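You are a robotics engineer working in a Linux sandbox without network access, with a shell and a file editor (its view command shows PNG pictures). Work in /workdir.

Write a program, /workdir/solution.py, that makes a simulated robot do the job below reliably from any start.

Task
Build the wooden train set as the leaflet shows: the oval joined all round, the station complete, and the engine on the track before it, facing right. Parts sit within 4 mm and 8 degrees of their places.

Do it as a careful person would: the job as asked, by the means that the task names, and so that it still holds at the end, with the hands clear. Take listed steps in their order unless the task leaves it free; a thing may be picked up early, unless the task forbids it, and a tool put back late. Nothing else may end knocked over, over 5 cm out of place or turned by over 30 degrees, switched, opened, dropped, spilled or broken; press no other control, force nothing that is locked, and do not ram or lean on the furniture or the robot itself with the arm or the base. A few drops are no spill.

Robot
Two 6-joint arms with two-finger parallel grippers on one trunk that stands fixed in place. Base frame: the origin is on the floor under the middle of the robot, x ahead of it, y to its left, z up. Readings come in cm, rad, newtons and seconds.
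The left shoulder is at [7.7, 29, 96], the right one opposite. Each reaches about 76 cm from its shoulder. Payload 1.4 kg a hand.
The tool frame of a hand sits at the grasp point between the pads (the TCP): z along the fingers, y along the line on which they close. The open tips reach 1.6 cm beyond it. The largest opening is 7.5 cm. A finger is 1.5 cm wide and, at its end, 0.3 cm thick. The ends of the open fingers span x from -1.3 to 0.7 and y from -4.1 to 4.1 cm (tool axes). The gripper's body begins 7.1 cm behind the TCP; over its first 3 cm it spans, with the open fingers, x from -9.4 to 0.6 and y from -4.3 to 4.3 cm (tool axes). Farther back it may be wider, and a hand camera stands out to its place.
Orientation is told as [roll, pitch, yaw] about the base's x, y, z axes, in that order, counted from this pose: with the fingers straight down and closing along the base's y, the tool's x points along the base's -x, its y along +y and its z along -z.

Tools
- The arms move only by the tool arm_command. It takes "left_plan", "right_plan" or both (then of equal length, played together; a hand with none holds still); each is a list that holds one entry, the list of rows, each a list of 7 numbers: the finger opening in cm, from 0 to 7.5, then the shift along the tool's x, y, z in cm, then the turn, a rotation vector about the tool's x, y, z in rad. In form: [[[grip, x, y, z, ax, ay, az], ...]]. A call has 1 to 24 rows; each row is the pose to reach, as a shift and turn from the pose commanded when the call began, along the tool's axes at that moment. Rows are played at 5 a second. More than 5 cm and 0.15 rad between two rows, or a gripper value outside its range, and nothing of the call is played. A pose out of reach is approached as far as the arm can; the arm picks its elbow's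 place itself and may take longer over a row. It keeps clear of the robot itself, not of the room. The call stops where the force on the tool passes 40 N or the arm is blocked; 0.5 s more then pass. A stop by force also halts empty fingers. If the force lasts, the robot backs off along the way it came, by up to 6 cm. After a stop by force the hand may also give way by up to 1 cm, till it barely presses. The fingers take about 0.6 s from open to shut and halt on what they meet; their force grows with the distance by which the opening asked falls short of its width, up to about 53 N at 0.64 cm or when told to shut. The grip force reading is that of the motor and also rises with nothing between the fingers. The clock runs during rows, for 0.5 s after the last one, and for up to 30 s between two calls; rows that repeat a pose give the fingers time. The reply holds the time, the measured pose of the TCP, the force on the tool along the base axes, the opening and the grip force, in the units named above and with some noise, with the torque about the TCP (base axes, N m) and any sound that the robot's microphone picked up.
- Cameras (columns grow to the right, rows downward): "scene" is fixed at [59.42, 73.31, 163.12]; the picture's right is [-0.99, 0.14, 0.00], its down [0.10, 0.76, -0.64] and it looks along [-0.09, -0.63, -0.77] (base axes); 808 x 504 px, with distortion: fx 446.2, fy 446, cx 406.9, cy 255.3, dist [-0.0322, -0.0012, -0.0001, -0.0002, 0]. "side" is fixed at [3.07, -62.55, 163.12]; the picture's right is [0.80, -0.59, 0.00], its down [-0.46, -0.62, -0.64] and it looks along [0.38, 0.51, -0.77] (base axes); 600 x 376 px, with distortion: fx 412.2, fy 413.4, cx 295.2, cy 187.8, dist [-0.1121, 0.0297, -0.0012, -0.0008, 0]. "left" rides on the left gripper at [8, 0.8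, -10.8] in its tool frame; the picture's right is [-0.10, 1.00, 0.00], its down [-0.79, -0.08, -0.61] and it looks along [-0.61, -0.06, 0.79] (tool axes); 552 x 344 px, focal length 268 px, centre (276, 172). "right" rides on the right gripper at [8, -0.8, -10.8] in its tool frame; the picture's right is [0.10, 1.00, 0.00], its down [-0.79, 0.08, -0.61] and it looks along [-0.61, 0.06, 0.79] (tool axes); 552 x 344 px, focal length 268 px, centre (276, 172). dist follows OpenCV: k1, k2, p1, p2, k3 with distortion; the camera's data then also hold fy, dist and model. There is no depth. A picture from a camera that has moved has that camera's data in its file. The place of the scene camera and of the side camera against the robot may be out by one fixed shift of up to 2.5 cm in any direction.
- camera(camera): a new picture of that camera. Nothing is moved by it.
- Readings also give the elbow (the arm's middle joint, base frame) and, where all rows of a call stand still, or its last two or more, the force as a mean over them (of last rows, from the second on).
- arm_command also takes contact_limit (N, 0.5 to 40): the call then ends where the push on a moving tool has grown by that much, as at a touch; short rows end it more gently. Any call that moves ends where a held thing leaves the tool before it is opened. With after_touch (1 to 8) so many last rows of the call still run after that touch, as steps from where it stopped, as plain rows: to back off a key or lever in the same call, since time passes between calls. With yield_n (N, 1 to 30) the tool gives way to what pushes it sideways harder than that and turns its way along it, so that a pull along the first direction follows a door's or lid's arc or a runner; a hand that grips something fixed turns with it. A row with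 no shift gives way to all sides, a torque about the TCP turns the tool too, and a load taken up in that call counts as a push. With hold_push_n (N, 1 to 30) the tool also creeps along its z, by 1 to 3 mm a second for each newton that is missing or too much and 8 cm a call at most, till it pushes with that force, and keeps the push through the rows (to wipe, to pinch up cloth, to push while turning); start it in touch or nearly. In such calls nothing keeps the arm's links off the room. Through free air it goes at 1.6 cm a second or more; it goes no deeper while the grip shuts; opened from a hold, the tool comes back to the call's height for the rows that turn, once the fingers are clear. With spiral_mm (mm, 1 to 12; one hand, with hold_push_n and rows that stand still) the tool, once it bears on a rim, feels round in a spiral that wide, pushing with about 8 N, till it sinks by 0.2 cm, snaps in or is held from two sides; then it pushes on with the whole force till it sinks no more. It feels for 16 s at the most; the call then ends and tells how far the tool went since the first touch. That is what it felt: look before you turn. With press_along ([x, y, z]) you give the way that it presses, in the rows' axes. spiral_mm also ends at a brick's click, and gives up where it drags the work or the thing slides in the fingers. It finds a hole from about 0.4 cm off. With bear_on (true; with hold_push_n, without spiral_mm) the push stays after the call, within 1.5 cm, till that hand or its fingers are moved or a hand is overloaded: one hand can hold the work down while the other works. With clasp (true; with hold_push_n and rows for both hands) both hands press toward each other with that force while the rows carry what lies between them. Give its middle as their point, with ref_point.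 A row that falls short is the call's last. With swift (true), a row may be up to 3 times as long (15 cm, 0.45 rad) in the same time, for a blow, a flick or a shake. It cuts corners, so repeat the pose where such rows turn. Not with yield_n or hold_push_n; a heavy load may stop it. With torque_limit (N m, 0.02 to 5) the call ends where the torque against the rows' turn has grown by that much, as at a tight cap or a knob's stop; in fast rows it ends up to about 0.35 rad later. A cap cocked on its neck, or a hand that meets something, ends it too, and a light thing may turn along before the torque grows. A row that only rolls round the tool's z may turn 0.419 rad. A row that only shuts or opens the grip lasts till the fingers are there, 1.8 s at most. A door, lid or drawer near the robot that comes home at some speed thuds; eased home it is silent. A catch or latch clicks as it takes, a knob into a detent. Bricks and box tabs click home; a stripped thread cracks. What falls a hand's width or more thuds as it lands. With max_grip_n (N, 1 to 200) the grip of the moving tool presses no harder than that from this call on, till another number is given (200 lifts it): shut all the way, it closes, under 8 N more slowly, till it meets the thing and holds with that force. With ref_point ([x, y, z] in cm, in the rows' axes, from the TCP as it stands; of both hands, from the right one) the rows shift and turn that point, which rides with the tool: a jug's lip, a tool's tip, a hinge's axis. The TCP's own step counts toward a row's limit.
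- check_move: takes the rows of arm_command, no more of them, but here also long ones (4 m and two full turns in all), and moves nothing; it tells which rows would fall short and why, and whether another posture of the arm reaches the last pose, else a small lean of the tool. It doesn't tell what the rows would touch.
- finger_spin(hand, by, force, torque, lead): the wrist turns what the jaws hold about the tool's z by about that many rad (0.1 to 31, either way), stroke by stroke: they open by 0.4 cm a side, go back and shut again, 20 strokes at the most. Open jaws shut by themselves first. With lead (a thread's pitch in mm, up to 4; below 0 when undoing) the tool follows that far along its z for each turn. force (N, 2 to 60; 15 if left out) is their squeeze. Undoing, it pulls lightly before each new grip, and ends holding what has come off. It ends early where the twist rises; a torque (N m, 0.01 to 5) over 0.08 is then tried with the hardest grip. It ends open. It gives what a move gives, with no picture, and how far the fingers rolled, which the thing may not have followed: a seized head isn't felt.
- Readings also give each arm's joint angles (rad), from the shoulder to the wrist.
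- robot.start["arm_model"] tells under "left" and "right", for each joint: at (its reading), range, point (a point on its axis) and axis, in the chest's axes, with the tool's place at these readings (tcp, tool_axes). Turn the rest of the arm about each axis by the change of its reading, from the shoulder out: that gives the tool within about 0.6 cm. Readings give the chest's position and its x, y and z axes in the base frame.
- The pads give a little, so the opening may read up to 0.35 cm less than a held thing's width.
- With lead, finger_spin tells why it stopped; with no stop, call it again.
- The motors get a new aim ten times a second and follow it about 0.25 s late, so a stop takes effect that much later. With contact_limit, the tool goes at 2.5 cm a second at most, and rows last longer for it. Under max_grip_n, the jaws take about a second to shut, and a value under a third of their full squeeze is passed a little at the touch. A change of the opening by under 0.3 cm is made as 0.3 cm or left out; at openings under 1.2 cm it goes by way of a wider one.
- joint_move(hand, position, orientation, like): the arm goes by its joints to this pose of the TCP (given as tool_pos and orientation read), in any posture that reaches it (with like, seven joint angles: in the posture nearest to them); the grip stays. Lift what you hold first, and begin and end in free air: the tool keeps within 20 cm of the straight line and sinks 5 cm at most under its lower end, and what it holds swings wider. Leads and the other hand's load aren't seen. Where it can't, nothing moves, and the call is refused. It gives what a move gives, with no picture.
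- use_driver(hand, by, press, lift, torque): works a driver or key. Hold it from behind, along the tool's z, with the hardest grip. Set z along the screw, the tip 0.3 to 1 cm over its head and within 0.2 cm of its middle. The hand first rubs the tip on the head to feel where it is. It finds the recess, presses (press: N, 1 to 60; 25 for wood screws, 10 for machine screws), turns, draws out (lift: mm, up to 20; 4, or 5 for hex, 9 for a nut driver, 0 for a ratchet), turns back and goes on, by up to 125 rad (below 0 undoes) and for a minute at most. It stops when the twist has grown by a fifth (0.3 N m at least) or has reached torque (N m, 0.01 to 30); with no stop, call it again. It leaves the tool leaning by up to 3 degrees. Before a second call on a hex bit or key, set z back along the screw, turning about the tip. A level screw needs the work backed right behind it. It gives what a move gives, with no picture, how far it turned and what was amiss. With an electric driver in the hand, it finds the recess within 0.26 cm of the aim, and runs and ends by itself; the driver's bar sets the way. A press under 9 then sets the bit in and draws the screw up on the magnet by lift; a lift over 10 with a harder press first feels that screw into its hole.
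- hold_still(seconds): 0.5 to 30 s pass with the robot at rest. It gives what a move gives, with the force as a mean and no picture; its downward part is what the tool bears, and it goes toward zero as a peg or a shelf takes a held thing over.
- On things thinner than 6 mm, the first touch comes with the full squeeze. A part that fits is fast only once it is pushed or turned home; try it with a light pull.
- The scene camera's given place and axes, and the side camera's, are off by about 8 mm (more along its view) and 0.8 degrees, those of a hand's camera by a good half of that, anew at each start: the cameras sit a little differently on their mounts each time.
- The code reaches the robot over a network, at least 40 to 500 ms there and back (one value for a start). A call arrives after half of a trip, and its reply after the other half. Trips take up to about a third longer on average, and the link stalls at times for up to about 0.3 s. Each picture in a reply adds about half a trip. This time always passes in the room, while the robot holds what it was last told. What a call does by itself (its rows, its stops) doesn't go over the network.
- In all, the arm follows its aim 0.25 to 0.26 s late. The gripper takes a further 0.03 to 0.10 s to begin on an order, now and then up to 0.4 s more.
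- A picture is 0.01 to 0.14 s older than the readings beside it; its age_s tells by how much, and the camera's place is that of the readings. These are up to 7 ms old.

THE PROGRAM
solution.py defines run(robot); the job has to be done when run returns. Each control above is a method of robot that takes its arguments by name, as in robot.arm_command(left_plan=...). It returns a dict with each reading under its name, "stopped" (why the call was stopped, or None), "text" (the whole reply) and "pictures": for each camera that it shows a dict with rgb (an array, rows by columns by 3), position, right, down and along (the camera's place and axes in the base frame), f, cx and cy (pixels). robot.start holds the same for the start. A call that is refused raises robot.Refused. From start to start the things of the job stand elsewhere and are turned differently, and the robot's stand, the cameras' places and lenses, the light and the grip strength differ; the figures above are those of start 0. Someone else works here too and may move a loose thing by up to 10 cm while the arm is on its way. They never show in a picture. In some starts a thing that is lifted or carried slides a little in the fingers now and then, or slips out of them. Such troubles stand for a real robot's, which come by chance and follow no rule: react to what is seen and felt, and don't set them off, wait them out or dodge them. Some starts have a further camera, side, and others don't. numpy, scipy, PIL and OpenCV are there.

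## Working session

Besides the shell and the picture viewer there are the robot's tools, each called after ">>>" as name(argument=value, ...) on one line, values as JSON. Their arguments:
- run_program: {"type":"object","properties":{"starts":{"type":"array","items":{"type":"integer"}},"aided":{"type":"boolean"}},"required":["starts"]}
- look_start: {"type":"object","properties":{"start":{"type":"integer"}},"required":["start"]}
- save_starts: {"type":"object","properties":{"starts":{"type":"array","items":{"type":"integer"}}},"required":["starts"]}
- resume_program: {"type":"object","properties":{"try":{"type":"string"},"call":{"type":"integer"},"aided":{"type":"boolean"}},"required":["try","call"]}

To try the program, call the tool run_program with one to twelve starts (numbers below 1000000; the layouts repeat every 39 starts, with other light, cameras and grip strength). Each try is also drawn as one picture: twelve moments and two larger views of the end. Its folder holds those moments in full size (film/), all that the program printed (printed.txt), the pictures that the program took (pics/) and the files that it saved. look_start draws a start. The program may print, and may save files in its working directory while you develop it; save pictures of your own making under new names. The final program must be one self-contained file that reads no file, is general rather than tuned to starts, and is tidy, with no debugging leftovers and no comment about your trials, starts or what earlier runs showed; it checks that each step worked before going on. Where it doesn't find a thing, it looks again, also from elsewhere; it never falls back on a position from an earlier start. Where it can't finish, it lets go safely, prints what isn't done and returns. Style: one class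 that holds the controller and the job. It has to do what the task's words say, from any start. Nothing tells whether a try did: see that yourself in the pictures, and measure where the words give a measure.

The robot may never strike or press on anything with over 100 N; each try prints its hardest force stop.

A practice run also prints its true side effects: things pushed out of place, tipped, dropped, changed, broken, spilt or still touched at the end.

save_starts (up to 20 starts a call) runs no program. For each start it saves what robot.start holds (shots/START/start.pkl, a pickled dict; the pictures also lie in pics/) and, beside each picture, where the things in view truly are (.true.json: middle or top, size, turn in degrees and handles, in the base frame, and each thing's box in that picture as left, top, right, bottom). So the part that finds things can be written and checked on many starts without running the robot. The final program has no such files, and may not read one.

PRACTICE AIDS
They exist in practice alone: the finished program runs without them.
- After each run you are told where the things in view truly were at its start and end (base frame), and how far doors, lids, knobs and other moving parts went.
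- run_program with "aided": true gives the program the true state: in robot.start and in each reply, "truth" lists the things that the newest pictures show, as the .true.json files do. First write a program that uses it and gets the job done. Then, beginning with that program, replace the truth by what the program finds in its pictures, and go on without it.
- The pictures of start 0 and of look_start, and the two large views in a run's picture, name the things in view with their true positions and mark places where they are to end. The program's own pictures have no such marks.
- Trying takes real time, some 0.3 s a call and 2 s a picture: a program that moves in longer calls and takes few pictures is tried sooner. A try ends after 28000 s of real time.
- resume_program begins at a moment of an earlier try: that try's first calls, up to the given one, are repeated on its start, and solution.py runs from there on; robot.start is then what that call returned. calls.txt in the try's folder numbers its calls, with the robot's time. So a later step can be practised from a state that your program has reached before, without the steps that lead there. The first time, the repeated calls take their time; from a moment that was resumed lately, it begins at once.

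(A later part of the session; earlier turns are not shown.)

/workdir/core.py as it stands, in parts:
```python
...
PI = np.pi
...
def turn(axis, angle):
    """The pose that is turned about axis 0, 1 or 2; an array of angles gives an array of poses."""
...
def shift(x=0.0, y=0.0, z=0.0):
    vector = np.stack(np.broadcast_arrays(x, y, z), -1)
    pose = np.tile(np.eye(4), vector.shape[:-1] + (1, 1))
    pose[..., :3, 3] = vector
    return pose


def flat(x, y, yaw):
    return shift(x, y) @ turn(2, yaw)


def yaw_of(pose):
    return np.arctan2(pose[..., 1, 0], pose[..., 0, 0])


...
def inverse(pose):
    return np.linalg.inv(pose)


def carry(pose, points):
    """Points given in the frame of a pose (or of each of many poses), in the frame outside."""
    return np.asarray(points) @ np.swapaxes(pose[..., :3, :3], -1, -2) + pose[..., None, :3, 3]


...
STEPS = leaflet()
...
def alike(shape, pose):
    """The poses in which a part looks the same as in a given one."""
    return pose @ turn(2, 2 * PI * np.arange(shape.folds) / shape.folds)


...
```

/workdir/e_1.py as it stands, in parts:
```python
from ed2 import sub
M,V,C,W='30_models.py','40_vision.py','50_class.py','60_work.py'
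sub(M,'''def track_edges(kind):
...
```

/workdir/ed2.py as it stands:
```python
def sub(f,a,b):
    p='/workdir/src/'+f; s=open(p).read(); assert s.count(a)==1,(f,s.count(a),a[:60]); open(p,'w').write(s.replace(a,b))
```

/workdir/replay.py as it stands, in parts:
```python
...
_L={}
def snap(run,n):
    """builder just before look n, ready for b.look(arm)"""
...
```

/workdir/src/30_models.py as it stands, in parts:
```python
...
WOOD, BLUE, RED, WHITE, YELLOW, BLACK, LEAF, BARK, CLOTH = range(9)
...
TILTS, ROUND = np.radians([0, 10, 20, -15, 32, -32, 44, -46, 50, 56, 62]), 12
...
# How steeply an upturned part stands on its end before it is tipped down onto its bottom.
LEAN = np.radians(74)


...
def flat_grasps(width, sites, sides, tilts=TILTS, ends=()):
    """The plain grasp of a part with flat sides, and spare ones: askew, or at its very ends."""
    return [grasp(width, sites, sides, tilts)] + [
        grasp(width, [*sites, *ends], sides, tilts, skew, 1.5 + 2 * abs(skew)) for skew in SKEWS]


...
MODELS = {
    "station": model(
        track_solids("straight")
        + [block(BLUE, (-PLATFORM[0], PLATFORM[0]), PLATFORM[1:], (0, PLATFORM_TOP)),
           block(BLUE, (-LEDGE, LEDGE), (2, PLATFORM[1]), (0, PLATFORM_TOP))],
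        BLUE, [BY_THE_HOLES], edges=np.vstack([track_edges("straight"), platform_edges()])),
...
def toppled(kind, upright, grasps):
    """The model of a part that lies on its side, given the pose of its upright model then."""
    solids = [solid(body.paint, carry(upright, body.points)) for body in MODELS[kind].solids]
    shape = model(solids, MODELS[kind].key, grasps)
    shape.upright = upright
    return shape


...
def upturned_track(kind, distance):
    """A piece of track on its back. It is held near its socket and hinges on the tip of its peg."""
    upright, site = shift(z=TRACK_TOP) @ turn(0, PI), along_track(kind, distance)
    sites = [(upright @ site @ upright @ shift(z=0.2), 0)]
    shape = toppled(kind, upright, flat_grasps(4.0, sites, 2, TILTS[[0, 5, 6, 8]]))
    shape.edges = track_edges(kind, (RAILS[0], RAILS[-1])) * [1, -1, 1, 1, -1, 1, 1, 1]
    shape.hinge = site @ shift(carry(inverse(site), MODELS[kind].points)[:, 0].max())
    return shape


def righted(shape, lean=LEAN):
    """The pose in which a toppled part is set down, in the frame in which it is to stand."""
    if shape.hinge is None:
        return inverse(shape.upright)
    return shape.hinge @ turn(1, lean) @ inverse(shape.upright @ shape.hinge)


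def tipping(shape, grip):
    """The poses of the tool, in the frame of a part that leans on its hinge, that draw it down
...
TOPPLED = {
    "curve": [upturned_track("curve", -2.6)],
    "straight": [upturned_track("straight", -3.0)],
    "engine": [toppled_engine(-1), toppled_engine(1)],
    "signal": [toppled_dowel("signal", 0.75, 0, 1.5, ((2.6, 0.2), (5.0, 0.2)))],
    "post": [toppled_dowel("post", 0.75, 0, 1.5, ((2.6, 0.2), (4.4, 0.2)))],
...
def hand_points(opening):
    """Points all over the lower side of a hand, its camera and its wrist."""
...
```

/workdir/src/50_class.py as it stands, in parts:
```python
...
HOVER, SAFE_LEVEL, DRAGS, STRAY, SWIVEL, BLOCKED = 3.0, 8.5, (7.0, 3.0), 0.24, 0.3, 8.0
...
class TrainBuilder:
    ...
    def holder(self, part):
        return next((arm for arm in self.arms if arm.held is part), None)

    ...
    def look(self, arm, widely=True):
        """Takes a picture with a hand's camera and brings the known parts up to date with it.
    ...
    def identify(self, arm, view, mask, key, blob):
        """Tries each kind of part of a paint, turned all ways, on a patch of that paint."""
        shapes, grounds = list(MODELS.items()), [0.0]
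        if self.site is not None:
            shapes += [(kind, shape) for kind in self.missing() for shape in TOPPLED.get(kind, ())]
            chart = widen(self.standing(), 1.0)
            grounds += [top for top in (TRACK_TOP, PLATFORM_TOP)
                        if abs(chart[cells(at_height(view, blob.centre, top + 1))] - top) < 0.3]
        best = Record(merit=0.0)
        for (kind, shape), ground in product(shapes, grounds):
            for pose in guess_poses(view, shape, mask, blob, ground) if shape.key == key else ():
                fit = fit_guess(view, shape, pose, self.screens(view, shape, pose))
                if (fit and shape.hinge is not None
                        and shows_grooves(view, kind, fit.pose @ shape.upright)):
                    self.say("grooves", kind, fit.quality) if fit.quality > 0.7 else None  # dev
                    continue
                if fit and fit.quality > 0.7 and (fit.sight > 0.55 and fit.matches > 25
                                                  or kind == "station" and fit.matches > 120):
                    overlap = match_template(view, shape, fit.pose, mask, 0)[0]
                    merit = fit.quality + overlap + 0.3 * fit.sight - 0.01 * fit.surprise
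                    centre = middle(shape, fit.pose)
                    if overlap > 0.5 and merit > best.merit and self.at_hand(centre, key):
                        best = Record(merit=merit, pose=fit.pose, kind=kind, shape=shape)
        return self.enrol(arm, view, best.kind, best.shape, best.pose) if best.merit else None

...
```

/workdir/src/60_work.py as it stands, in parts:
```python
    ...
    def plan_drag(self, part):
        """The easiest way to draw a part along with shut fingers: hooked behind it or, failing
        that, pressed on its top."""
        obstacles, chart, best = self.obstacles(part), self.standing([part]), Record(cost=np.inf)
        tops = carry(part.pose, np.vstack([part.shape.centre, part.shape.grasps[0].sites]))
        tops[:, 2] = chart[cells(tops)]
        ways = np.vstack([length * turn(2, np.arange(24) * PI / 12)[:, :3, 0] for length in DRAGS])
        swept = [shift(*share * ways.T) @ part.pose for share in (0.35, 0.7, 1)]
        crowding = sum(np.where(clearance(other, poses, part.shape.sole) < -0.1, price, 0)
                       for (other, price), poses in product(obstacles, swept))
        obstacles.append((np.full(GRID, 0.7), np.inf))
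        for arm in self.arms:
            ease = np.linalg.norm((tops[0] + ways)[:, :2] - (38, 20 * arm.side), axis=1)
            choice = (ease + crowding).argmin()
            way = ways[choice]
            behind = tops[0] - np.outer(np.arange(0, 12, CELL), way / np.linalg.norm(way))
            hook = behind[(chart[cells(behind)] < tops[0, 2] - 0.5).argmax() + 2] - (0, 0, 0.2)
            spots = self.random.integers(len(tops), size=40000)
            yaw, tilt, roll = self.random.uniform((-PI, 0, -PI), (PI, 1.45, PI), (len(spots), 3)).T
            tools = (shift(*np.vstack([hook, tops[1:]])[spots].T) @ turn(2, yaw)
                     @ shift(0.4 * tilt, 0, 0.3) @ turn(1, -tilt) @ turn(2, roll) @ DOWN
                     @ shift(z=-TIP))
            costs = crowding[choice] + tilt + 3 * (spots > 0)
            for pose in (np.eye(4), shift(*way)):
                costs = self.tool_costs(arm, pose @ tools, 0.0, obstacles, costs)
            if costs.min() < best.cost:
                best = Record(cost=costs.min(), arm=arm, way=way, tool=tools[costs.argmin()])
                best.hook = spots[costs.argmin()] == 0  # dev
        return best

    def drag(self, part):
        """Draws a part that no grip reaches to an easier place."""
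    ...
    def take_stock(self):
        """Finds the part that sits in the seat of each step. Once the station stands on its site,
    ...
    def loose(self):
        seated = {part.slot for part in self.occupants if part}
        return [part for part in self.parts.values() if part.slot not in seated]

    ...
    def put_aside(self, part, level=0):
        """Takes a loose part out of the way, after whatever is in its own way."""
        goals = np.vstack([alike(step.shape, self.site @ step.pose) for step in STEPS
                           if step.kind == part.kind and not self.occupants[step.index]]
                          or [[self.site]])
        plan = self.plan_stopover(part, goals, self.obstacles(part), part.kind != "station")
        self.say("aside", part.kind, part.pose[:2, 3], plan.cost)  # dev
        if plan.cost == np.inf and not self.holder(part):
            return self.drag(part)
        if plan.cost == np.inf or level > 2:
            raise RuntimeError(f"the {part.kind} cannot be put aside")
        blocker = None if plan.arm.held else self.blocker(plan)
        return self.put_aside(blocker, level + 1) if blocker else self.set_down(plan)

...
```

View /workdir/v/a.png

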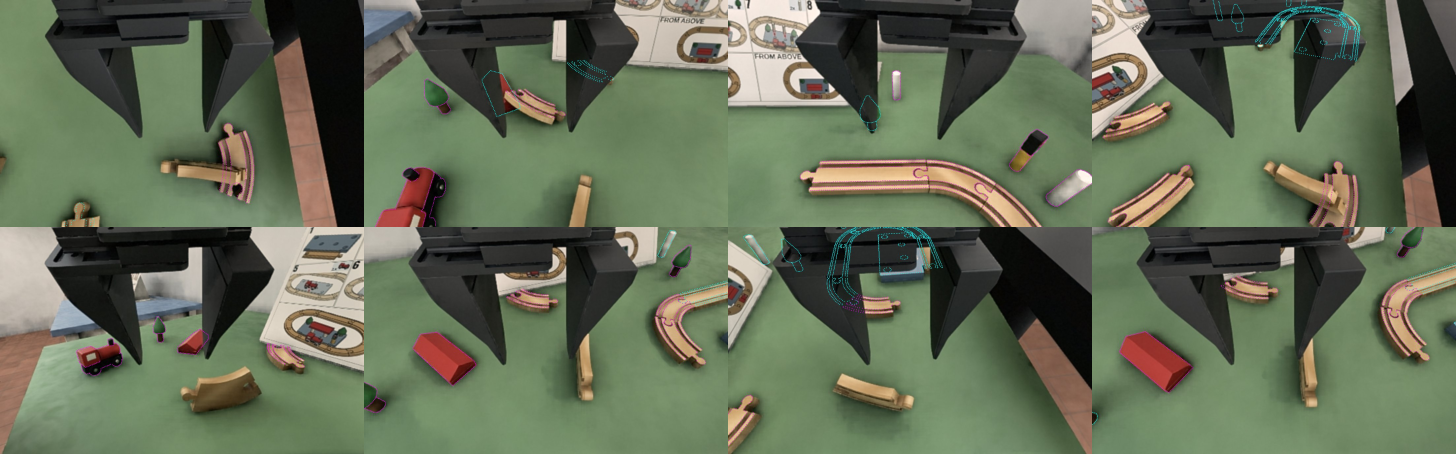

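```bash
cd /workdir; cat > e_2.py <<'E'
from ed2 import sub
M,V,C,W='30_models.py','40_vision.py','50_class.py','60_work.py'
sub(M,'''flat_grasps(4.0, sites, 2, TILTS[[0, 5, 6, 8]]))
''','''flat_grasps(4.0, sites, 2, TIPPING_TILTS))
''')
sub(M,'''LEAN = np.radians(74)
''','''LEAN, TIPPING_TILTS = np.radians(74), TILTS[[0, 5, 6, 8]]
''')
sub(M,'''def righted(shape''','''def track_on_edge(kind, height, side):
    """A piece of track that stands on one of its long sides. It is pushed over, not held."""
    return toppled(kind, shift(z=height) @ turn(0, side * PI / 2), [])


def upturned_roof():
    """The roof on one of its slopes. It is held near one end, by the two edges that lie farthest
    apart, and hinges on the other end."""
    lying = turn(0, PI - np.arctan2(1.4, 2.1)) @ shift(z=-2.6)
    across = lying @ shift(z=0.6) @ turn(0, PI + np.arctan2(1.2, 4.2))
    shape = toppled("roof", lying, flat_grasps(4.3, [(across @ shift(-3.4, 0, -0.55), 0)], 2,
                                               TIPPING_TILTS))
    shape.upright, shape.hinge = across @ shift(z=1.15) @ turn(0, PI), shift(4.8)
    return shape


def righted(shape''')
sub(M,'''    "curve": [upturned_track("curve", -2.6)],
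    "straight": [upturned_track("straight", -3.0)],
''','''    "curve": [upturned_track("curve", -2.6), track_on_edge("curve", 2.0, 1),
              track_on_edge("curve", 2.6, -1)],
    "straight": [upturned_track("straight", -3.0), track_on_edge("straight", 2.0, 1)],
    "roof": [upturned_roof()],
''')
sub(C,'''                if (fit and shape.hinge is not None
''','''                if (fit and key == WOOD and shape.hinge is not None
''')
sub(W,'''        tops = carry(part.pose, np.vstack([part.shape.centre, part.shape.grasps[0].sites]))
''','''        sites = [way.sites for way in part.shape.grasps[:1]]
        tops = carry(part.pose, np.vstack([part.shape.centre, *sites]))
''')
sub(W,'''for length in DRAGS])
''','''for length in DRAGS])
        if not sites:
            ways = np.outer((-4.5, 4.5), flat(0, 0, yaw_of(part.pose))[:3, 1])
''')
sub(W,'''        that, pressed on its top."""''','''        that, pressed on its top. A piece of track on its edge is pushed across."""''')
sub(W,'''        goals = np.vstack([alike(step.shape, self.site @ step.pose) for step in STEPS
''','''        if not part.shape.grasps:
            return self.drag(part)
        goals = np.vstack([alike(step.shape, self.site @ step.pose) for step in STEPS
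''')
E
python3 e_2.py; python3 build.py; sed -n '/^def snap/,$p' replay.py | head -14; cat > t60.py <<'E'
from replay import *
import sys,collections
np.set_printoptions(precision=2,suppress=True,linewidth=150)
cv2.setNumThreads(1)
if sys.argv[1]=='geo':
    s=TOPPLED['roof'][0];L=righted(s);print('lying',s.points[:,2].min().round(2),np.unique(s.points[:,1:].round(2),axis=0).tolist(),'lowest',carry(L,s.points)[:,2].min().round(2),carry(righted(s,0),s.points)[:,2].min().round(2))
    for i,g in enumerate(s.grasps[0].grips):
        T=L@np.vstack([g[None],tipping(s,g)]);c=carry(T,hand_points(4.3))[...,2].min(1)
        print(i,np.degrees(np.arccos(-T[::11,2,2])).round(),'clear',c.min().round(2),'pick',carry(g,hand_points(5.7))[:,2].min().round(2),'y',carry(inverse(g),s.points)[:,1].min().round(2),carry(inverse(g),s.points)[:,1].max().round(2))
    sys.exit()
rng=np.random.default_rng(int(sys.argv[1]));C=collections.Counter()
for r in sorted(glob.glob('/workdir/runs/043_*'))[int(sys.argv[1])::2]:
    run=r.split('/')[-1];ks=[int(f[-8:-4]) for f in glob.glob(r+'/K*.pkl')];ks=[k for k in ks if k>35]
    for n in rng.choice(ks,16,replace=False):
        b,arm=snap(run,n)[:2]
        if b.site is None: continue
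        b.take_stock();b.say=lambda *a:None
        gone=[p for p in b.loose() if p.kind in('curve','straight','roof') and not b.holder(p)]
        for p in gone: del b.parts[p.slot]
        old=[id(p) for p in b.parts.values()];keep=list(b.parts.values());b.look(arm)
        for p in b.parts.values():
            if id(p) not in old:
                k=[x is p.shape for x in [MODELS[p.kind]]+TOPPLED.get(p.kind,[])].index(True);C[p.kind,k]+=1
                if k: print(run,n,p.kind,k,p.pose[:3,3],'q %.2f'%p.quality,'dist %.0f'%np.linalg.norm(p.pose[:3,3]-arm.view.pose[:3,3]))
    import replay;replay._L.clear()
print(sorted(C.items()))
E
python3 t60.py geo
```

```text
def snap(run,n):
    """builder just before look n, ready for b.look(arm)"""
    r=glob.glob('/workdir/runs/'+run+'*')[0]
    if r not in _L: _L.clear();_L[r]=load(r)
    off=int(open(r+'/off').read()) if os.path.exists(r+'/off') else 0
    _,kw,rep=_L[r][n-off];b=TrainBuilder(Record(camera=lambda **k:rep));b.__dict__.update(pickle.load(open(r+'/K%04d.pkl'%n,'rb')))
    for p in b.parts.values(): p.shape=reshape(p)
    for a in b.arms: a.held=b.parts.get(a.held)
    for p in b.parts.values(): p.lamps=float(np.max(p.lamps))
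    if b.site is not None:
        b.take_stock()
        for i in range(max([0]+[k+1 for k,p in enumerate(b.occupants) if p])): b.tallies['done',i]=1
    b.note=b.say=lambda *a:None
    return b,b.arms[kw['camera']=='right'],rep['pictures'][kw['camera']]
lying 0.0 [[-0.97, 2.33], [-0.31, 3.33], [0.0, 0.0], [2.52, 0.0], [3.19, 1.0]] lowest -0.0 -0.0
0 [106.  29.] clear -9.81 pick 0.19 y -2.18 2.18
1 [138.  29.] clear -20.52 pick 0.23 y -2.18 2.18
2 [62. 29.] clear 1.19 pick 0.08 y -2.18 2.18
3 [56. 29.] clear 1.21 pick 0.07 y -2.18 2.18
4 [106.  29.] clear -4.88 pick 0.19 y -2.18 2.18
5 [74. 29.] clear 1.03 pick 0.23 y -2.18 2.18
6 [150.  29.] clear -18.22 pick 0.08 y -2.18 2.18
7 [156.  29.] clear -19.42 pick 0.07 y -2.18 2.18
```

```bash
cd /workdir && ls && ls src dev && wc -l src/*.py && cat build.py && cat t60.py
```

```text
D.npy
__pycache__
an1.py
an10.py
an2.py
an3.py
an4.py
an5.py
an6.py
an7.py
an8.py
an9.py
build.py
c0.pkl
c1.pkl
cl.py
col.py
col2.pkl
core.py
dev
dims.py
dv.py
e_1.py
e_2.py
ed.py
ed2.py
endviews.py
final_v1.py
fing.pkl
kin.py
kin2.py
lc.py
lg.sh
lg2.sh
lint.py
lv.py
lw.py
lz.py
m044.txt
m_199.png
m_200.png
m_a.png
m_b.png
m_c.png
m_d.png
meas.py
miss0.pkl
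miss1.pkl
mont.py
obs.pkl
obs.py
p1.py
p2.py
p3.py
pics
rect.py
replay.py
resume.txt
runs
shape.py
shots
side.py
solution.py
src
src_v1
src_v2
src_v3
src_v4
src_v5
src_v6
src_v7
src_v8
start0
strip.py
strip2.py
t1.py
t10.py
t11.py
t12.py
t13.py
t14.py
t15.py
t16.py
t17.py
t18.py
t19.py
t2.py
t20.py
t21.py
t22.py
t23.py
t24.py
t25.py
t26.py
t27.py
t28.py
t29.py
t3.py
t30.py
t31.py
t32.py
t33.py
t34.py
t35.py
t36.py
t37.py
t38.py
t39.py
t4.py
t40.py
t41.py
t42.py
t43.py
t44.py
t45.py
t46.py
t47.py
t48.py
t49.py
t5.py
t50.py
t51.py
t52.py
t53.py
t54.py
t55.py
t56.py
t57.py
t58.py
t59.py
t6.py
t60.py
t7.py
t8.py
t9.py
tr.py
tr.sh
v
dev:
drop.py
e1.py
e2.py
e3.py
exp.py
flip.py
flip2.py
log.py
main.py
rec.py
survey.py

src:
10_head.py
20_arm.py
30_models.py
40_vision.py
45_leaflet.py
50_class.py
60_work.py
    90 src/10_head.py
   120 src/20_arm.py
   323 src/30_models.py
   382 src/40_vision.py
    71 src/45_leaflet.py
   489 src/50_class.py
   827 src/60_work.py
  2302 total
import glob,sys,re
src=''.join(open(f).read() for f in sorted(glob.glob('/workdir/src/*.py')))
open('/workdir/core.py','w').write(src)
if len(sys.argv)>1:
    if sys.argv[1]=='final': open('/workdir/solution.py','w').write(''.join(l for l in src.splitlines(True) if not l.rstrip().endswith('# dev')))
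    else: open('/workdir/solution.py','w').write(src+'\n\n'+'\n\n'.join(open(f'/workdir/dev/{n}.py').read() for n in sys.argv[1:]))
from replay import *
import sys,collections
np.set_printoptions(precision=2,suppress=True,linewidth=150)
cv2.setNumThreads(1)
if sys.argv[1]=='geo':
    s=TOPPLED['roof'][0];L=righted(s);print('lying',s.points[:,2].min().round(2),np.unique(s.points[:,1:].round(2),axis=0).tolist(),'lowest',carry(L,s.points)[:,2].min().round(2),carry(righted(s,0),s.points)[:,2].min().round(2))
    for i,g in enumerate(s.grasps[0].grips):
        T=L@np.vstack([g[None],tipping(s,g)]);c=carry(T,hand_points(4.3))[...,2].min(1)
        print(i,np.degrees(np.arccos(-T[::11,2,2])).round(),'clear',c.min().round(2),'pick',carry(g,hand_points(5.7))[:,2].min().round(2),'y',carry(inverse(g),s.points)[:,1].min().round(2),carry(inverse(g),s.points)[:,1].max().round(2))
    sys.exit()
rng=np.random.default_rng(int(sys.argv[1]));C=collections.Counter()
for r in sorted(glob.glob('/workdir/runs/043_*'))[int(sys.argv[1])::2]:
    run=r.split('/')[-1];ks=[int(f[-8:-4]) for f in glob.glob(r+'/K*.pkl')];ks=[k for k in ks if k>35]
    for n in rng.choice(ks,16,replace=False):
        b,arm=snap(run,n)[:2]
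        if b.site is None: continue
        b.take_stock();b.say=lambda *a:None
        gone=[p for p in b.loose() if p.kind in('curve','straight','roof') and not b.holder(p)]
        for p in gone: del b.parts[p.slot]
        old=[id(p) for p in b.parts.values()];keep=list(b.parts.values());b.look(arm)
        for p in b.parts.values():
            if id(p) not in old:
                k=[x is p.shape for x in [MODELS[p.kind]]+TOPPLED.get(p.kind,[])].index(True);C[p.kind,k]+=1
                if k: print(run,n,p.kind,k,p.pose[:3,3],'q %.2f'%p.quality,'dist %.0f'%np.linalg.norm(p.pose[:3,3]-arm.view.pose[:3,3]))
    import replay;replay._L.clear()
print(sorted(C.items()))
```

```bash
cd /workdir && python3 build.py && cat src/10_head.py src/20_arm.py src/30_models.py
```

```text
"""Builds the wooden train set as its leaflet shows it.

The hand cameras fit models of the parts to the edges in their pictures. One Kalman filter holds
the places of all parts together with the errors of both arms and camera mounts, so every picture
also calibrates the robot. Each part is steered into its seat by sight and checked afterwards.

Lengths are in cm, angles in rad. The world frame is the base frame with z = 0 on the table top.
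Poses are 4 x 4 matrices. A twist is a turn about the origin of a pose and a shift, in world axes.
"""
from collections import Counter
from itertools import product
from types import SimpleNamespace as Record

import cv2
import numpy as np
from scipy.linalg import block_diag
from scipy.spatial import ConvexHull
from scipy.spatial.transform import Rotation

PI = np.pi


# ------------------------------------------------------------------------------------------ poses

def turn(axis, angle):
    """The pose that is turned about axis 0, 1 or 2; an array of angles gives an array of poses."""
    angle = np.asarray(angle, float)
    i, j = (axis + 1) % 3, (axis + 2) % 3
    pose = np.tile(np.eye(4), angle.shape + (1, 1))
    pose[..., i, i] = pose[..., j, j] = np.cos(angle)
    pose[..., j, i] = np.sin(angle)
    pose[..., i, j] = -np.sin(angle)
    return pose


def shift(x=0.0, y=0.0, z=0.0):
    vector = np.stack(np.broadcast_arrays(x, y, z), -1)
    pose = np.tile(np.eye(4), vector.shape[:-1] + (1, 1))
    pose[..., :3, 3] = vector
    return pose


def flat(x, y, yaw):
    return shift(x, y) @ turn(2, yaw)


def yaw_of(pose):
    return np.arctan2(pose[..., 1, 0], pose[..., 0, 0])


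def wrap(angle, period=2 * PI):
    return (angle + period / 2) % period - period / 2


def inverse(pose):
    return np.linalg.inv(pose)


def carry(pose, points):
    """Points given in the frame of a pose (or of each of many poses), in the frame outside."""
    return np.asarray(points) @ np.swapaxes(pose[..., :3, :3], -1, -2) + pose[..., None, :3, 3]


def nudge(pose, twist):
    moved = pose.copy()
    moved[:3, :3] = Rotation.from_rotvec(twist[:3]).as_matrix() @ pose[:3, :3]
    moved[:3, 3] += twist[3:]
    return moved


def twist_to(goal, pose):
    spin = Rotation.from_matrix(goal[:3, :3] @ pose[:3, :3].T).as_rotvec()
    return np.r_[spin, goal[:3, 3] - pose[:3, 3]]


def twists_about(axes, pivots, origin):
    """The twists at an origin (as columns) of unit turns about axes through pivots."""
    return np.vstack([axes.T, np.cross(axes, origin - pivots).T])


def frame_twists(pose, origin):
    """The twists at an origin of unit turns about and shifts along the axes of a pose."""
    axes = pose[:3, :3]
    return np.hstack([twists_about(axes.T, pose[:3, 3], origin), np.vstack([0 * axes, axes])])


def variances(*sigmas):
    return np.diag(np.hstack(sigmas) ** 2)


# ------------------------------------------------------------------------------------------- arms

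TABLE_HEIGHT = 74.0
SIDES = {"left": 1, "right": -1}
DOWN = np.diag([-1.0, 1.0, -1.0, 1.0])
SHOULDER = np.array([6.0, 30.0, 96.0 - TABLE_HEIGHT])
SHOULDER_OFFSET, UPPER_ARM, FOREARM, WRIST = 2.0, 26.4, (24.5, 6.0), 7.4
HAND, REACH = (4.4, 16.63), 76.0
JOINT_LOW = np.array([-2.4, -1.45, 0.42, -1.48, 0.15, -2.0])
JOINT_HIGH = np.array([2.4, 1.95, 2.98, 1.48, 2.99, 2.0])
LINK_MASSES = np.array([1.5, 1.0, 0.45, 0.9])
DEAD_BAND = np.array([0.0027, 0.007, 0.0035, 0.0025, 0.0023, 0.0038])
JOINT_PLAY = np.array([0.0022, 0.0008, 0.0008, 0.0008, 0.0015, 0.0015])
OFFSET_DRIFT = 0.0006
# With a straighter elbow the arm gets soft, and at last its friction reads as a hard push.
BENT_ELBOW, STIFF_ELBOW = 0.95, 0.65
TIP, FULL_OPENING = 1.6, 7.5

# The robot keeps its hands off its trunk, a slab between these corners, and off a ball at each
# shoulder. For that a hand counts as some balls: x, y, z and radius.
TRUNK, SHOULDER_RADIUS, BODY_GAP = ((-14.5, -41.5, 5.0), (14.5, 41.5, 11.4)), 4.0, 0.3
HAND_BALLS = np.array([(x, side * y, z, radius) for side in (-1, 1) for x, y, z, radius in (
    (-8.8, 4.6, -8.1, 3.5), (8.7, 0.6, -12.9, 2.8),
    (-2.2, 3.0, -5.8, 5.7), (-0.5, 3.7, -0.8, 3.3))])

# An arm's errors: offsets, sag per unit of load and present play of its joints; twists of its base
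# and of its camera's mount.
OFFSETS, SAG, PLAY, BASE, MOUNT = (slice(6 * i, 6 * i + 6) for i in range(5))
ERROR_MEAN = np.r_[np.zeros(7), 0.0005, 0.0005, 0.01, 0.016, np.zeros(19)]
ERROR_SIGMA = np.r_[[0.025] * 6, 1e-6, 0.001, 0.0015, 0.006, 0.008, 1e-6, JOINT_PLAY,
                    0.012, 0.012, 0.005, 0.3, 0.3, 0.6, [0.007] * 3, 0.5, 0.5, 0.9]


def links(side, joints):
    """The frames after each joint and that of the tool, for one set of joint angles or many."""
    q = np.moveaxis(np.asarray(joints, float), -1, 0)
    frames = [shift(*SHOULDER * [1, side, 1]) @ turn(2, -side * q[0])]
    for step in (shift(SHOULDER_OFFSET) @ turn(1, q[1]),
                 shift(z=UPPER_ARM) @ turn(1, q[2] - PI / 2),
                 shift(FOREARM[0], 0, FOREARM[1]) @ turn(1, q[3] - PI / 2),
                 shift(z=-WRIST) @ turn(0, side * (q[4] - PI / 2)),
                 turn(2, side * q[5]),
                 shift(-HAND[0], 0, -HAND[1]) @ DOWN):
        frames.append(frames[-1] @ step)
    return frames


def joint_axes(side, frames):
    """The axis of each joint and a point on it."""
    columns, signs = (2, 1, 1, 1, 0, 2), (-side, 1, 1, 1, side, side)
    axes = [sign * frame[:3, column] for frame, column, sign in zip(frames, columns, signs)]
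    return np.array(axes), np.array([frame[:3, 3] for frame in frames[:6]])


def joint_loads(side, joints):
    """The torque of the arm's weight on each joint, in N m."""
    frames = links(side, joints)
    axes, pivots = joint_axes(side, frames)
    centres = np.array([pivots[1:3].mean(0), pivots[2:4].mean(0), pivots[4],
                        pivots[4] + 8 * frames[6][:3, 2]])
    weights = np.outer(LINK_MASSES, [0, 0, -0.0981])
    beyond = [np.array([1, 2, 3, 5]) >= joint for joint in range(6)]
    return np.array([np.cross(centres[borne] - pivot, weights[borne]).sum(0) @ axis
                     for axis, pivot, borne in zip(axes, pivots, beyond)])


def solve_joints(side, tool):
    """The joint angles, elbow up, for a pose of the tool or many. Out of reach, the arm stretches
    toward it, with the elbow just beyond its limit."""
    wrist = carry(tool, [[-HAND[0], 0, -HAND[1]]])[..., 0, :] - SHOULDER * [1, side, 1]
    azimuth = np.arctan2(wrist[..., 1], wrist[..., 0])
    local = turn(2, -azimuth) @ tool @ DOWN
    pitch = np.arctan2(local[..., 0, 2], local[..., 2, 2])
    lean = -np.arcsin(np.clip(local[..., 1, 2], -1, 1))
    roll = np.arctan2(local[..., 1, 0], local[..., 1, 1])
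    out = np.hypot(wrist[..., 0], wrist[..., 1]) - SHOULDER_OFFSET + WRIST * np.sin(pitch)
    up = wrist[..., 2] + WRIST * np.cos(pitch)
    forearm = np.hypot(*FOREARM)
    cosine = (out ** 2 + up ** 2 - UPPER_ARM ** 2 - forearm ** 2) / (2 * UPPER_ARM * forearm)
    bend = np.arccos(np.clip(cosine, -1, 0.985))
    shoulder = np.arctan2(out, up) - np.arctan2(forearm * np.sin(bend),
                                                UPPER_ARM + forearm * np.cos(bend))
    elbow = bend + np.arctan2(FOREARM[1], FOREARM[0])
    return np.stack([-side * azimuth, shoulder, elbow, wrap(pitch - shoulder - elbow + PI),
                     PI / 2 + side * lean, side * roll], -1)


def tool_at(side, joints):
    return links(side, joints)[6]


def drawn_in(side, tool, most):
    """A pose of the tool, moved toward the shoulder by up to some way if it is far out."""
    pull = SHOULDER[:2] * [1, side] - tool[:2, 3]
    away = np.linalg.norm(pull)
    return shift(*pull * np.clip(away - 28, 0, most) / away) @ tool


def body_room(side, joints):
    """How far a hand is from the robot's own body."""
    frames = links(side, joints)
    centres = carry(frames[6], HAND_BALLS[:, :3])
    trunk = np.linalg.norm(centres - centres.clip(*TRUNK), axis=-1)
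    shoulder = np.linalg.norm(centres - frames[1][..., None, :3, 3], axis=-1) - SHOULDER_RADIUS
    return (np.minimum(trunk, shoulder) - HAND_BALLS[:, 3]).min(-1)


def joint_room(joints):
    """How far the joints are from their limits."""
    return np.minimum(joints - JOINT_LOW, JOINT_HIGH - joints).min(-1)


def awkwardness(side, joints):
    """A cost for being near a joint's limit, the robot's body or full stretch."""
    room, body = joint_room(joints), body_room(side, joints)
    stretch = (BENT_ELBOW - joints[..., 2]).clip(0)
    costs = 0.06 / np.minimum(room, body / 16).clip(0.025) + 2 * stretch
    return np.where((room > 0.05) & (body > BODY_GAP), costs, np.inf)


# ---------------------------------------------------------------------------- shapes of the parts

WOOD, BLUE, RED, WHITE, YELLOW, BLACK, LEAF, BARK, CLOTH = range(9)
# For each paint: a mix of red, green and blue, and the least value that this has on the paint, in
# the open and in the shadow of a hand.
PAINT_MIX = np.array([[1, 0, 0], [0, 0, 1], [1, -1, 0], [0.5, -0.85, 0.5], [1, 0, -1],
                      [-0.2, -0.7, -0.1], [-1.7, 1.3, 0], [1.2, -1.2, 0]], np.float32)
PAINT_LEAST = np.array([[95, 90, 15, 0, 40, -125, 10, -12], [43, 40, 2, -2, 12, -125, -12, -12]])
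# Mixes for brightness and for the two ways in which a colour can differ from that of the cloth.
TONES = np.array([[0.25, 0.5, 0.25], [1.5, -1.17, 0], [0, -1.02, 1.5]], np.float32)
CLOTH_COLOUR = np.array([90, 115, 78], np.float32)
SIGHT, HAND_SHADOW, SHADED_WOOD = 58.0, 21.0, 125

TRACK_TOP, HALF_STRAIGHT, RADIUS, HALF_BEND = 1.2, 7.2, 10.0, PI / 8
JOINT_CENTRE, PEG, NECK, SOCKET, SLOT, END_GAP = 1.15, 0.577, 0.32, 0.7, 0.42, 0.02
RAILS = ((-2.0, 1), (-1.6, -1), (-1.0, 1), (1.0, -1), (1.6, 1), (2.0, -1))
PLATFORM_TOP, PLATFORM, LEDGE = 1.8, (9.2, 2.6, 11.6), 6.5
HOLE, HOLE_DEPTH, GROOVE, ROOF_SOCKET = 0.8, 1.3, 0.3, 0.8
POST_HOLES, TREE_HOLES, SIGNAL_HOLE = ((-3, 6), (3, 6)), ((-7.5, 10), (7.5, 10)), (7.5, 4)
RED_LAMP = np.array([0, -0.75, 6.15])
TILTS, ROUND = np.radians([0, 10, 20, -15, 32, -32, 44, -46, 50, 56, 62]), 12
SKEWS = (0.0, -0.3, 0.3, -0.5, 0.5, -0.65, 0.65)
# How steeply an upturned part stands on its end before it is tipped down onto its bottom.
LEAN, TIPPING_TILTS = np.radians(74), TILTS[[0, 5, 6, 8]]


def solid(paint, points):
    """A convex body: its corners and the planes that bound it."""
    hull = ConvexHull(points)
    return Record(paint=paint, points=hull.points[hull.vertices],
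                  planes=np.unique(hull.equations.round(5), axis=0))


def block(paint, xs, ys, zs, bevel=0.0):
    corners = np.array(list(product(xs, ys, zs)), float)
    inward = bevel * np.sign(corners.mean(0) - corners)
    return solid(paint, np.vstack([corners + inward * (1 - axis) for axis in np.eye(3)]))


def lathe(paint, profile, pose=np.eye(4)):
    """A body of revolution about the z axis of a pose, from pairs of radius and height."""
    angles = np.arange(20) * PI / 10
    return solid(paint, carry(pose, [(1.008 * radius * np.cos(a), 1.008 * radius * np.sin(a), z)
                                     for radius, z in profile for a in angles]))


def line(start, end):
    """Samples of an edge that has the face on its left: x, y and the outward normal."""
    start, span = np.array(start, float), np.subtract(end, start)
    length = np.linalg.norm(span)
    count = max(1, round(length / 0.22) - 1)
    points = start + np.outer(np.arange(1, count + 1) / (count + 1), span)
    return np.c_[points, np.tile([span[1] / length, -span[0] / length], (count, 1))]


def arc(centre, radius, first, last):
    angles = np.linspace(first, last, round(abs(last - first) * radius / 0.22) + 1)[1:-1]
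    radial = np.c_[np.cos(angles), np.sin(angles)]
    return np.c_[centre + radius * radial, np.sign(last - first) * radial]


def lay(samples, pose, height, paint, worth=1):
    """Edge samples in the plane z = height of a pose: point and outward normal, both in space,
    the paint of their face, and their worth in telling whether a model fits."""
    return np.c_[carry(pose, np.c_[samples[:, :2], np.full(len(samples), height)]),
                 samples[:, 2:] @ pose[:3, :2].T, np.tile([paint, worth], (len(samples), 1))]


def along_track(kind, distance):
    """The pose on the centre line of a piece of track at a distance from its middle."""
    if kind == "curve":
        return shift(y=RADIUS) @ turn(2, distance / RADIUS) @ shift(y=-RADIUS)
    return shift(distance)


def track_end(kind, sign):
    """The peg end (sign 1) or the socket end (sign -1) of a piece of track."""
    return along_track(kind, sign * (RADIUS * HALF_BEND if kind == "curve" else HALF_STRAIGHT))


def track_edges(kind, rails=RAILS):
    if kind == "curve":
        lines = [arc((0, RADIUS), RADIUS - y, -PI / 2 - way * HALF_BEND, -PI / 2 + way * HALF_BEND)
                 for y, way in rails]
    else:
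        lines = [line((-way * HALF_STRAIGHT, y), (way * HALF_STRAIGHT, y)) for y, way in rails]
    edges = [lay(np.vstack(lines), np.eye(4), TRACK_TOP, WOOD)]
    for sign, radius, half in ((1, PEG, NECK), (-1, SOCKET, SLOT)):
        spans = np.reshape(sorted([-half, half] + [y for y, _ in rails]), (-1, 2))
        faces = [line(*[(-sign * END_GAP, y) for y in span[::sign]]) for span in spans]
        sides = [line(*[(x, side * half) for x in (0, 0.6)[::-side * sign]]) for side in (-1, 1)]
        head = arc((JOINT_CENTRE, 0), radius, -2.5 * sign, 2.5 * sign)
        edges += [lay(np.vstack(faces + sides), track_end(kind, sign), TRACK_TOP, WOOD),
                  lay(head, track_end(kind, sign), TRACK_TOP, WOOD, len(edges[0]) / 40)]
    return np.vstack(edges)


def track_solids(kind):
    count = 3 if kind == "curve" else 1
    half = RADIUS * HALF_BEND if kind == "curve" else HALF_STRAIGHT
    section = list(product([0], (-2, 2), (0, TRACK_TOP)))
    cuts = carry(along_track(kind, np.linspace(-half, half, 2 * count + 1)), section)
    peg = carry(track_end(kind, 1), [(x, side * y, z) for side in (-1, 1) for z in (0, TRACK_TOP)
                                     for x, y in ((0, NECK), (1.2, PEG), (1.7, 0.2))])
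    bodies = [cuts[2 * i:2 * i + 3].reshape(-1, 3) for i in range(count)]
    return [solid(WOOD, points) for points in bodies + [peg]]


def platform_edges():
    half, front, back = PLATFORM
    corners = [(LEDGE, 2), (LEDGE, front), (half, front), (half, back), (-half, back),
               (-half, front), (-LEDGE, front), (-LEDGE, 2)]
    rims = [arc(hole, HOLE, 2 * PI, 0) for hole in POST_HOLES + TREE_HOLES + (SIGNAL_HOLE,)]
    sides = [line(*pair) for pair in zip(corners, corners[1:])]
    return lay(np.vstack(rims + sides), np.eye(4), PLATFORM_TOP, BLUE)


def dowel(paint, height):
    return lathe(paint, ((0.65, 0), (0.75, 0.1), (0.75, height - 0.1), (0.65, height)))


def engine_solids():
    wheels = [lathe(BLACK, ((1.0, -0.2), (1.0, 0.2)), shift(x, y, 1.0) @ turn(0, PI / 2))
              for x, y in product((-2.1, 2.1), (-1.3, 1.3))]
    boiler = ((1.0, -0.65), (1.15, -0.5), (1.15, 3.25), (1.0, 3.4))
    return wheels + [block(BLACK, (-3.6, 3.6), (-0.9, 0.9), (0.6, 2.1), 0.1),
                     block(RED, (-3.62, -0.87), (-1.4, 1.4), (2.1, 4.7), 0.19),
                     lathe(RED, boiler, shift(z=3.0) @ turn(1, PI / 2)),
                     lathe(BLACK, ((0.49, 4.1), (0.49, 5.22), (0.41, 5.3)), shift(2.3))]


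def grasp(width, sites, sides, tilts=TILTS, skew=0.0, extra=0.0, ahead=0.1):
    """A way to hold a part: its grips, which are poses of the tool in the part's frame, and their
    costs. The fingertips stand a little ahead of a site (a pose and its cost), come from one of so
    many sides, and tilt about the closing line. Fingers that come askew swing the part round as
    they close."""
    choices = list(product(sites, range(sides), tilts))
    grips = [site @ turn(2, 2 * PI * side / sides)
             @ shift(0.3 * np.sin(tilt), 0, 0.45 * abs(np.sin(tilt)))
             @ turn(1, -tilt) @ DOWN @ shift(ahead, 0, -TIP) for (site, _), side, tilt in choices]
    swings = [site @ turn(2, skew) @ inverse(site) for (site, _), _, _ in choices]
    costs = [extra + cost + 2.5 * abs(tilt) for (_, cost), _, tilt in choices]
    return Record(width=width, opening=min(width + 1.4 + 3.5 * abs(skew), FULL_OPENING), skew=skew,
                  grips=np.array(grips), swings=np.array(swings), costs=np.array(costs),
                  sites=np.array([site[:3, 3] for site, _ in sites]))


def flat_grasps(width, sites, sides, tilts=TILTS, ends=()):
    """The plain grasp of a part with flat sides, and spare ones: askew, or at its very ends."""
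    return [grasp(width, sites, sides, tilts)] + [
        grasp(width, [*sites, *ends], sides, tilts, skew, 1.5 + 2 * abs(skew)) for skew in SKEWS]


def bar_grasps(kind, width, distances, end):
    sites = [(along_track(kind, distance) @ shift(z=0.2), 0.15 * abs(distance))
             for distance in distances]
    ends = [(along_track(kind, distance) @ shift(z=0.2), 2.0) for distance in (-end, end)]
    return flat_grasps(width, sites, 2, TILTS[:9], ends)


def model(solids, key, grasps=(), count=1, folds=1, edges=None):
    """A kind of part: its bodies, the paint to look for, its grasps (the first being the one to
    seat it with), how many the set has, in how many turns it looks the same, and the edges of its
    top faces if these are to be fitted instead of its outline."""
    points = np.vstack([body.points for body in solids])
    low, high = points.min(0), points.max(0)
    grid = [np.linspace(low[i], high[i], int((high - low)[i] / 1.3) + 2) for i in (0, 1)]
    return Record(solids=solids, key=key, grasps=grasps, count=count, folds=folds, edges=edges,
                  points=points, centre=(low + high) / 2, hinge=None,
                  sole=np.array(list(product(*grid, [0.0]))))


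def middle(shape, pose):
    return carry(pose, [shape.centre])[0]


# The station is held with a fingertip in the hole of each post.
BY_THE_HOLES = grasp(4.35, [(shift(0, 6, PLATFORM_TOP - 0.5) @ turn(2, PI / 2), 0)], 2, TILTS[:4],
                     ahead=-0.05)
MODELS = {
    "station": model(
        track_solids("straight")
        + [block(BLUE, (-PLATFORM[0], PLATFORM[0]), PLATFORM[1:], (0, PLATFORM_TOP)),
           block(BLUE, (-LEDGE, LEDGE), (2, PLATFORM[1]), (0, PLATFORM_TOP))],
        BLUE, [BY_THE_HOLES], edges=np.vstack([track_edges("straight"), platform_edges()])),
    "curve": model(track_solids("curve"), WOOD, bar_grasps("curve", 4.0, range(-2, 3), 3.0),
                   count=8, edges=track_edges("curve")),
    "straight": model(track_solids("straight"), WOOD,
                      bar_grasps("straight", 4.0, range(-4, 5, 2), 5.8),
                      edges=track_edges("straight")),
    "engine": model(engine_solids(), RED, flat_grasps(2.8, [(shift(-2.2, 0, 2.9), 0)], 2)),
    "roof": model([solid(RED, [(x, side * y, z) for x, side in product((-4.8, 4.8), (-1, 1))
                               for y, z in ((2.1, 0), (2.1, 1.2), (0, 2.6))])],
                  RED, bar_grasps("roof", 4.2, (-2, 0, 2), 3.4), folds=2),
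    "signal": model([dowel(YELLOW, 4.1), block(BLACK, (-0.75, 0.75), (-0.75, 0.75), (4, 7), 0.13)],
                    YELLOW, flat_grasps(1.5, [(shift(z=4.8), 0)], 4)),
    "post": model([dowel(WHITE, 6.0)], WHITE, [grasp(1.5, [(shift(z=4.0), 0)], ROUND)], count=2,
                  folds=ROUND),
    "tree": model([dowel(BARK, 2.7),
                   lathe(LEAF, ((1.38, 2.6), (1.57, 2.83), (1.49, 4.08), (0.29, 6.6)))],
                  LEAF, [grasp(3.15, [(shift(z=2.2), 0)], ROUND)], count=2, folds=ROUND),
}


def toppled(kind, upright, grasps):
    """The model of a part that lies on its side, given the pose of its upright model then."""
    solids = [solid(body.paint, carry(upright, body.points)) for body in MODELS[kind].solids]
    shape = model(solids, MODELS[kind].key, grasps)
    shape.upright = upright
    return shape


def toppled_dowel(kind, height, lean, width, places, spare=()):
    sites = [(shift(x, 0, z), 0) for x, z in places]
    return toppled(kind, shift(z=height) @ turn(1, PI / 2 + lean),
                   [*flat_grasps(width, sites, 2, TILTS[:9]), *spare])


def toppled_engine(side):
    """The engine on one of its sides. It is stood up by its chimney, or just moved by its cab."""
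    chimney, cab = shift(4.95, 2.3 * side, 0.6), shift(2.35, -2.1 * side, 1.7) @ turn(2, PI / 2)
    return toppled("engine", shift(z=1.5) @ turn(1, PI / 2) @ turn(2, side * PI / 2),
                   [grasp(1.0, [(chimney @ turn(2, PI), 0)], 1, TILTS[[4, 6, 8, 9, 10]]),
                    grasp(1.0, [(chimney, 0)], 1, TILTS[[0, 3, 5]]), grasp(4.7, [(cab, 1)], 2)])


def upturned_track(kind, distance):
    """A piece of track on its back. It is held near its socket and hinges on the tip of its peg."""
    upright, site = shift(z=TRACK_TOP) @ turn(0, PI), along_track(kind, distance)
    sites = [(upright @ site @ upright @ shift(z=0.2), 0)]
    shape = toppled(kind, upright, flat_grasps(4.0, sites, 2, TIPPING_TILTS))
    shape.edges = track_edges(kind, (RAILS[0], RAILS[-1])) * [1, -1, 1, 1, -1, 1, 1, 1]
    shape.hinge = site @ shift(carry(inverse(site), MODELS[kind].points)[:, 0].max())
    return shape


def track_on_edge(kind, height, side):
    """A piece of track that stands on one of its long sides. It is pushed over, not held."""
    return toppled(kind, shift(z=height) @ turn(0, side * PI / 2), [])


def upturned_roof():
    """The roof on one of its slopes. It is held near one end, by the two edges that lie farthest
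    apart, and hinges on the other end."""
    lying = turn(0, PI - np.arctan2(1.4, 2.1)) @ shift(z=-2.6)
    across = lying @ shift(z=0.6) @ turn(0, PI + np.arctan2(1.2, 4.2))
    shape = toppled("roof", lying, flat_grasps(4.3, [(across @ shift(-3.4, 0, -0.55), 0)], 2,
                                               TIPPING_TILTS))
    shape.upright, shape.hinge = across @ shift(z=1.15) @ turn(0, PI), shift(4.8)
    return shape


def righted(shape, lean=LEAN):
    """The pose in which a toppled part is set down, in the frame in which it is to stand."""
    if shape.hinge is None:
        return inverse(shape.upright)
    return shape.hinge @ turn(1, lean) @ inverse(shape.upright @ shape.hinge)


def tipping(shape, grip):
    """The poses of the tool, in the frame of a part that leans on its hinge, that draw it down
    nearly flat. It swivels between the pads while the hand comes more upright."""
    pads, leaning = grip @ shift(z=TIP - 0.5), inverse(righted(shape))
    downward, shares = -leaning[:3, 2], np.linspace(0, 1, 12)[1:]
    tilt = np.arctan2(downward @ grip[:3, 0], downward @ grip[:3, 2])
    tools = pads @ turn(1, (tilt - 0.5 * np.sign(tilt)) * shares ** 2)
    tools[:, :3, 3] = (leaning @ righted(shape, LEAN * (1 - 0.93 * shares)) @ pads)[:, :3, 3]
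    return tools @ shift(z=0.5 - TIP)


BY_THE_TRUNK = grasp(1.5, [(shift(1.0, 0, 1.0) @ turn(2, PI), 2.0)], 1, TILTS[[0, 1, 3, 5]])
TOPPLED = {
    "curve": [upturned_track("curve", -2.6), track_on_edge("curve", 2.0, 1),
              track_on_edge("curve", 2.6, -1)],
    "straight": [upturned_track("straight", -3.0), track_on_edge("straight", 2.0, 1)],
    "roof": [upturned_roof()],
    "engine": [toppled_engine(-1), toppled_engine(1)],
    "signal": [toppled_dowel("signal", 0.75, 0, 1.5, ((2.6, 0.2), (5.0, 0.2)))],
    "post": [toppled_dowel("post", 0.75, 0, 1.5, ((2.6, 0.2), (4.4, 0.2)))],
    "tree": [toppled_dowel("tree", 1.75, 0.064, 3.15, ((2.9, 0.6),), [BY_THE_TRUNK])],
}


# ----------------------------------------------------------------------------- shape of the robot

# Sections of a finger from its tip up: z in the tool's frame, x of its back edge, and how far its
# inner and outer faces lie beyond half the opening. All have the same front edge.
FINGER = np.array([(1.5, -0.46, 0, 0.27), (0.9, -1.07, 0, 0.46), (-0.9, -2.67, 0.06, 0.76),
                   (-2.6, -4.42, 0.22, 1.46), (-4.6, -6.2, 0.3, 2.31), (-5.6, -7.2, 0.3, 2.7)])
FINGER_FRONT, CAMERA = 0.52, (8.0, 0.0, -10.8)
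TRUNK_SOLID = block(BLACK, *np.transpose(TRUNK) + np.outer((1.8, 1.5, 0.6), (-1, 1)))


def finger_corners(section, opening, side):
    z, back, inner, outer = section
    return [(x, side * (opening / 2 + y), z) for x, y in
            ((back, inner), (FINGER_FRONT, inner), (FINGER_FRONT, outer), (back, inner + 0.2))]


def finger_solids(opening):
    return [solid(BLACK, finger_corners(low, opening, side) + finger_corners(high, opening, side))
            for side in (-1, 1) for low, high in zip(FINGER, FINGER[1:])]


def palm_solid(opening):
    half = max(4.3, opening / 2 + 2.8)
    return block(BLACK, (-9.4, 1.0), (-half, half), (-8.5, -6.2))


def hand_points(opening):
    """Points all over the lower side of a hand, its camera and its wrist."""
    heights = np.r_[np.arange(TIP, -1, -0.4), np.arange(-1.3, -5.6, -0.8)]
    back, inner, outer = (np.interp(-heights, -FINGER[:, 0], column) for column in FINGER.T[1:])
    fingers = [np.c_[x, side * (opening / 2 + face), heights]
               for side in (-1, 1) for face, count in ((inner, 2), (outer, 5))
               for x in np.linspace(back, FINGER_FRONT, count)]
    half = max(4.3, opening / 2 + 3.0)
    palm = list(product(np.linspace(-9.7, 1, 9), np.linspace(-half, half, 10), [-5.6]))
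    camera = CAMERA + np.array(list(product((-1.6, 0, 1.6), (-2.2, 0, 2.2), (-1.6, 1.6))))
    wrist = list(product((-10.5, 2), (-6, 6), (-13, -20, -28)))
    return np.vstack([*fingers, palm, camera, wrist])
```

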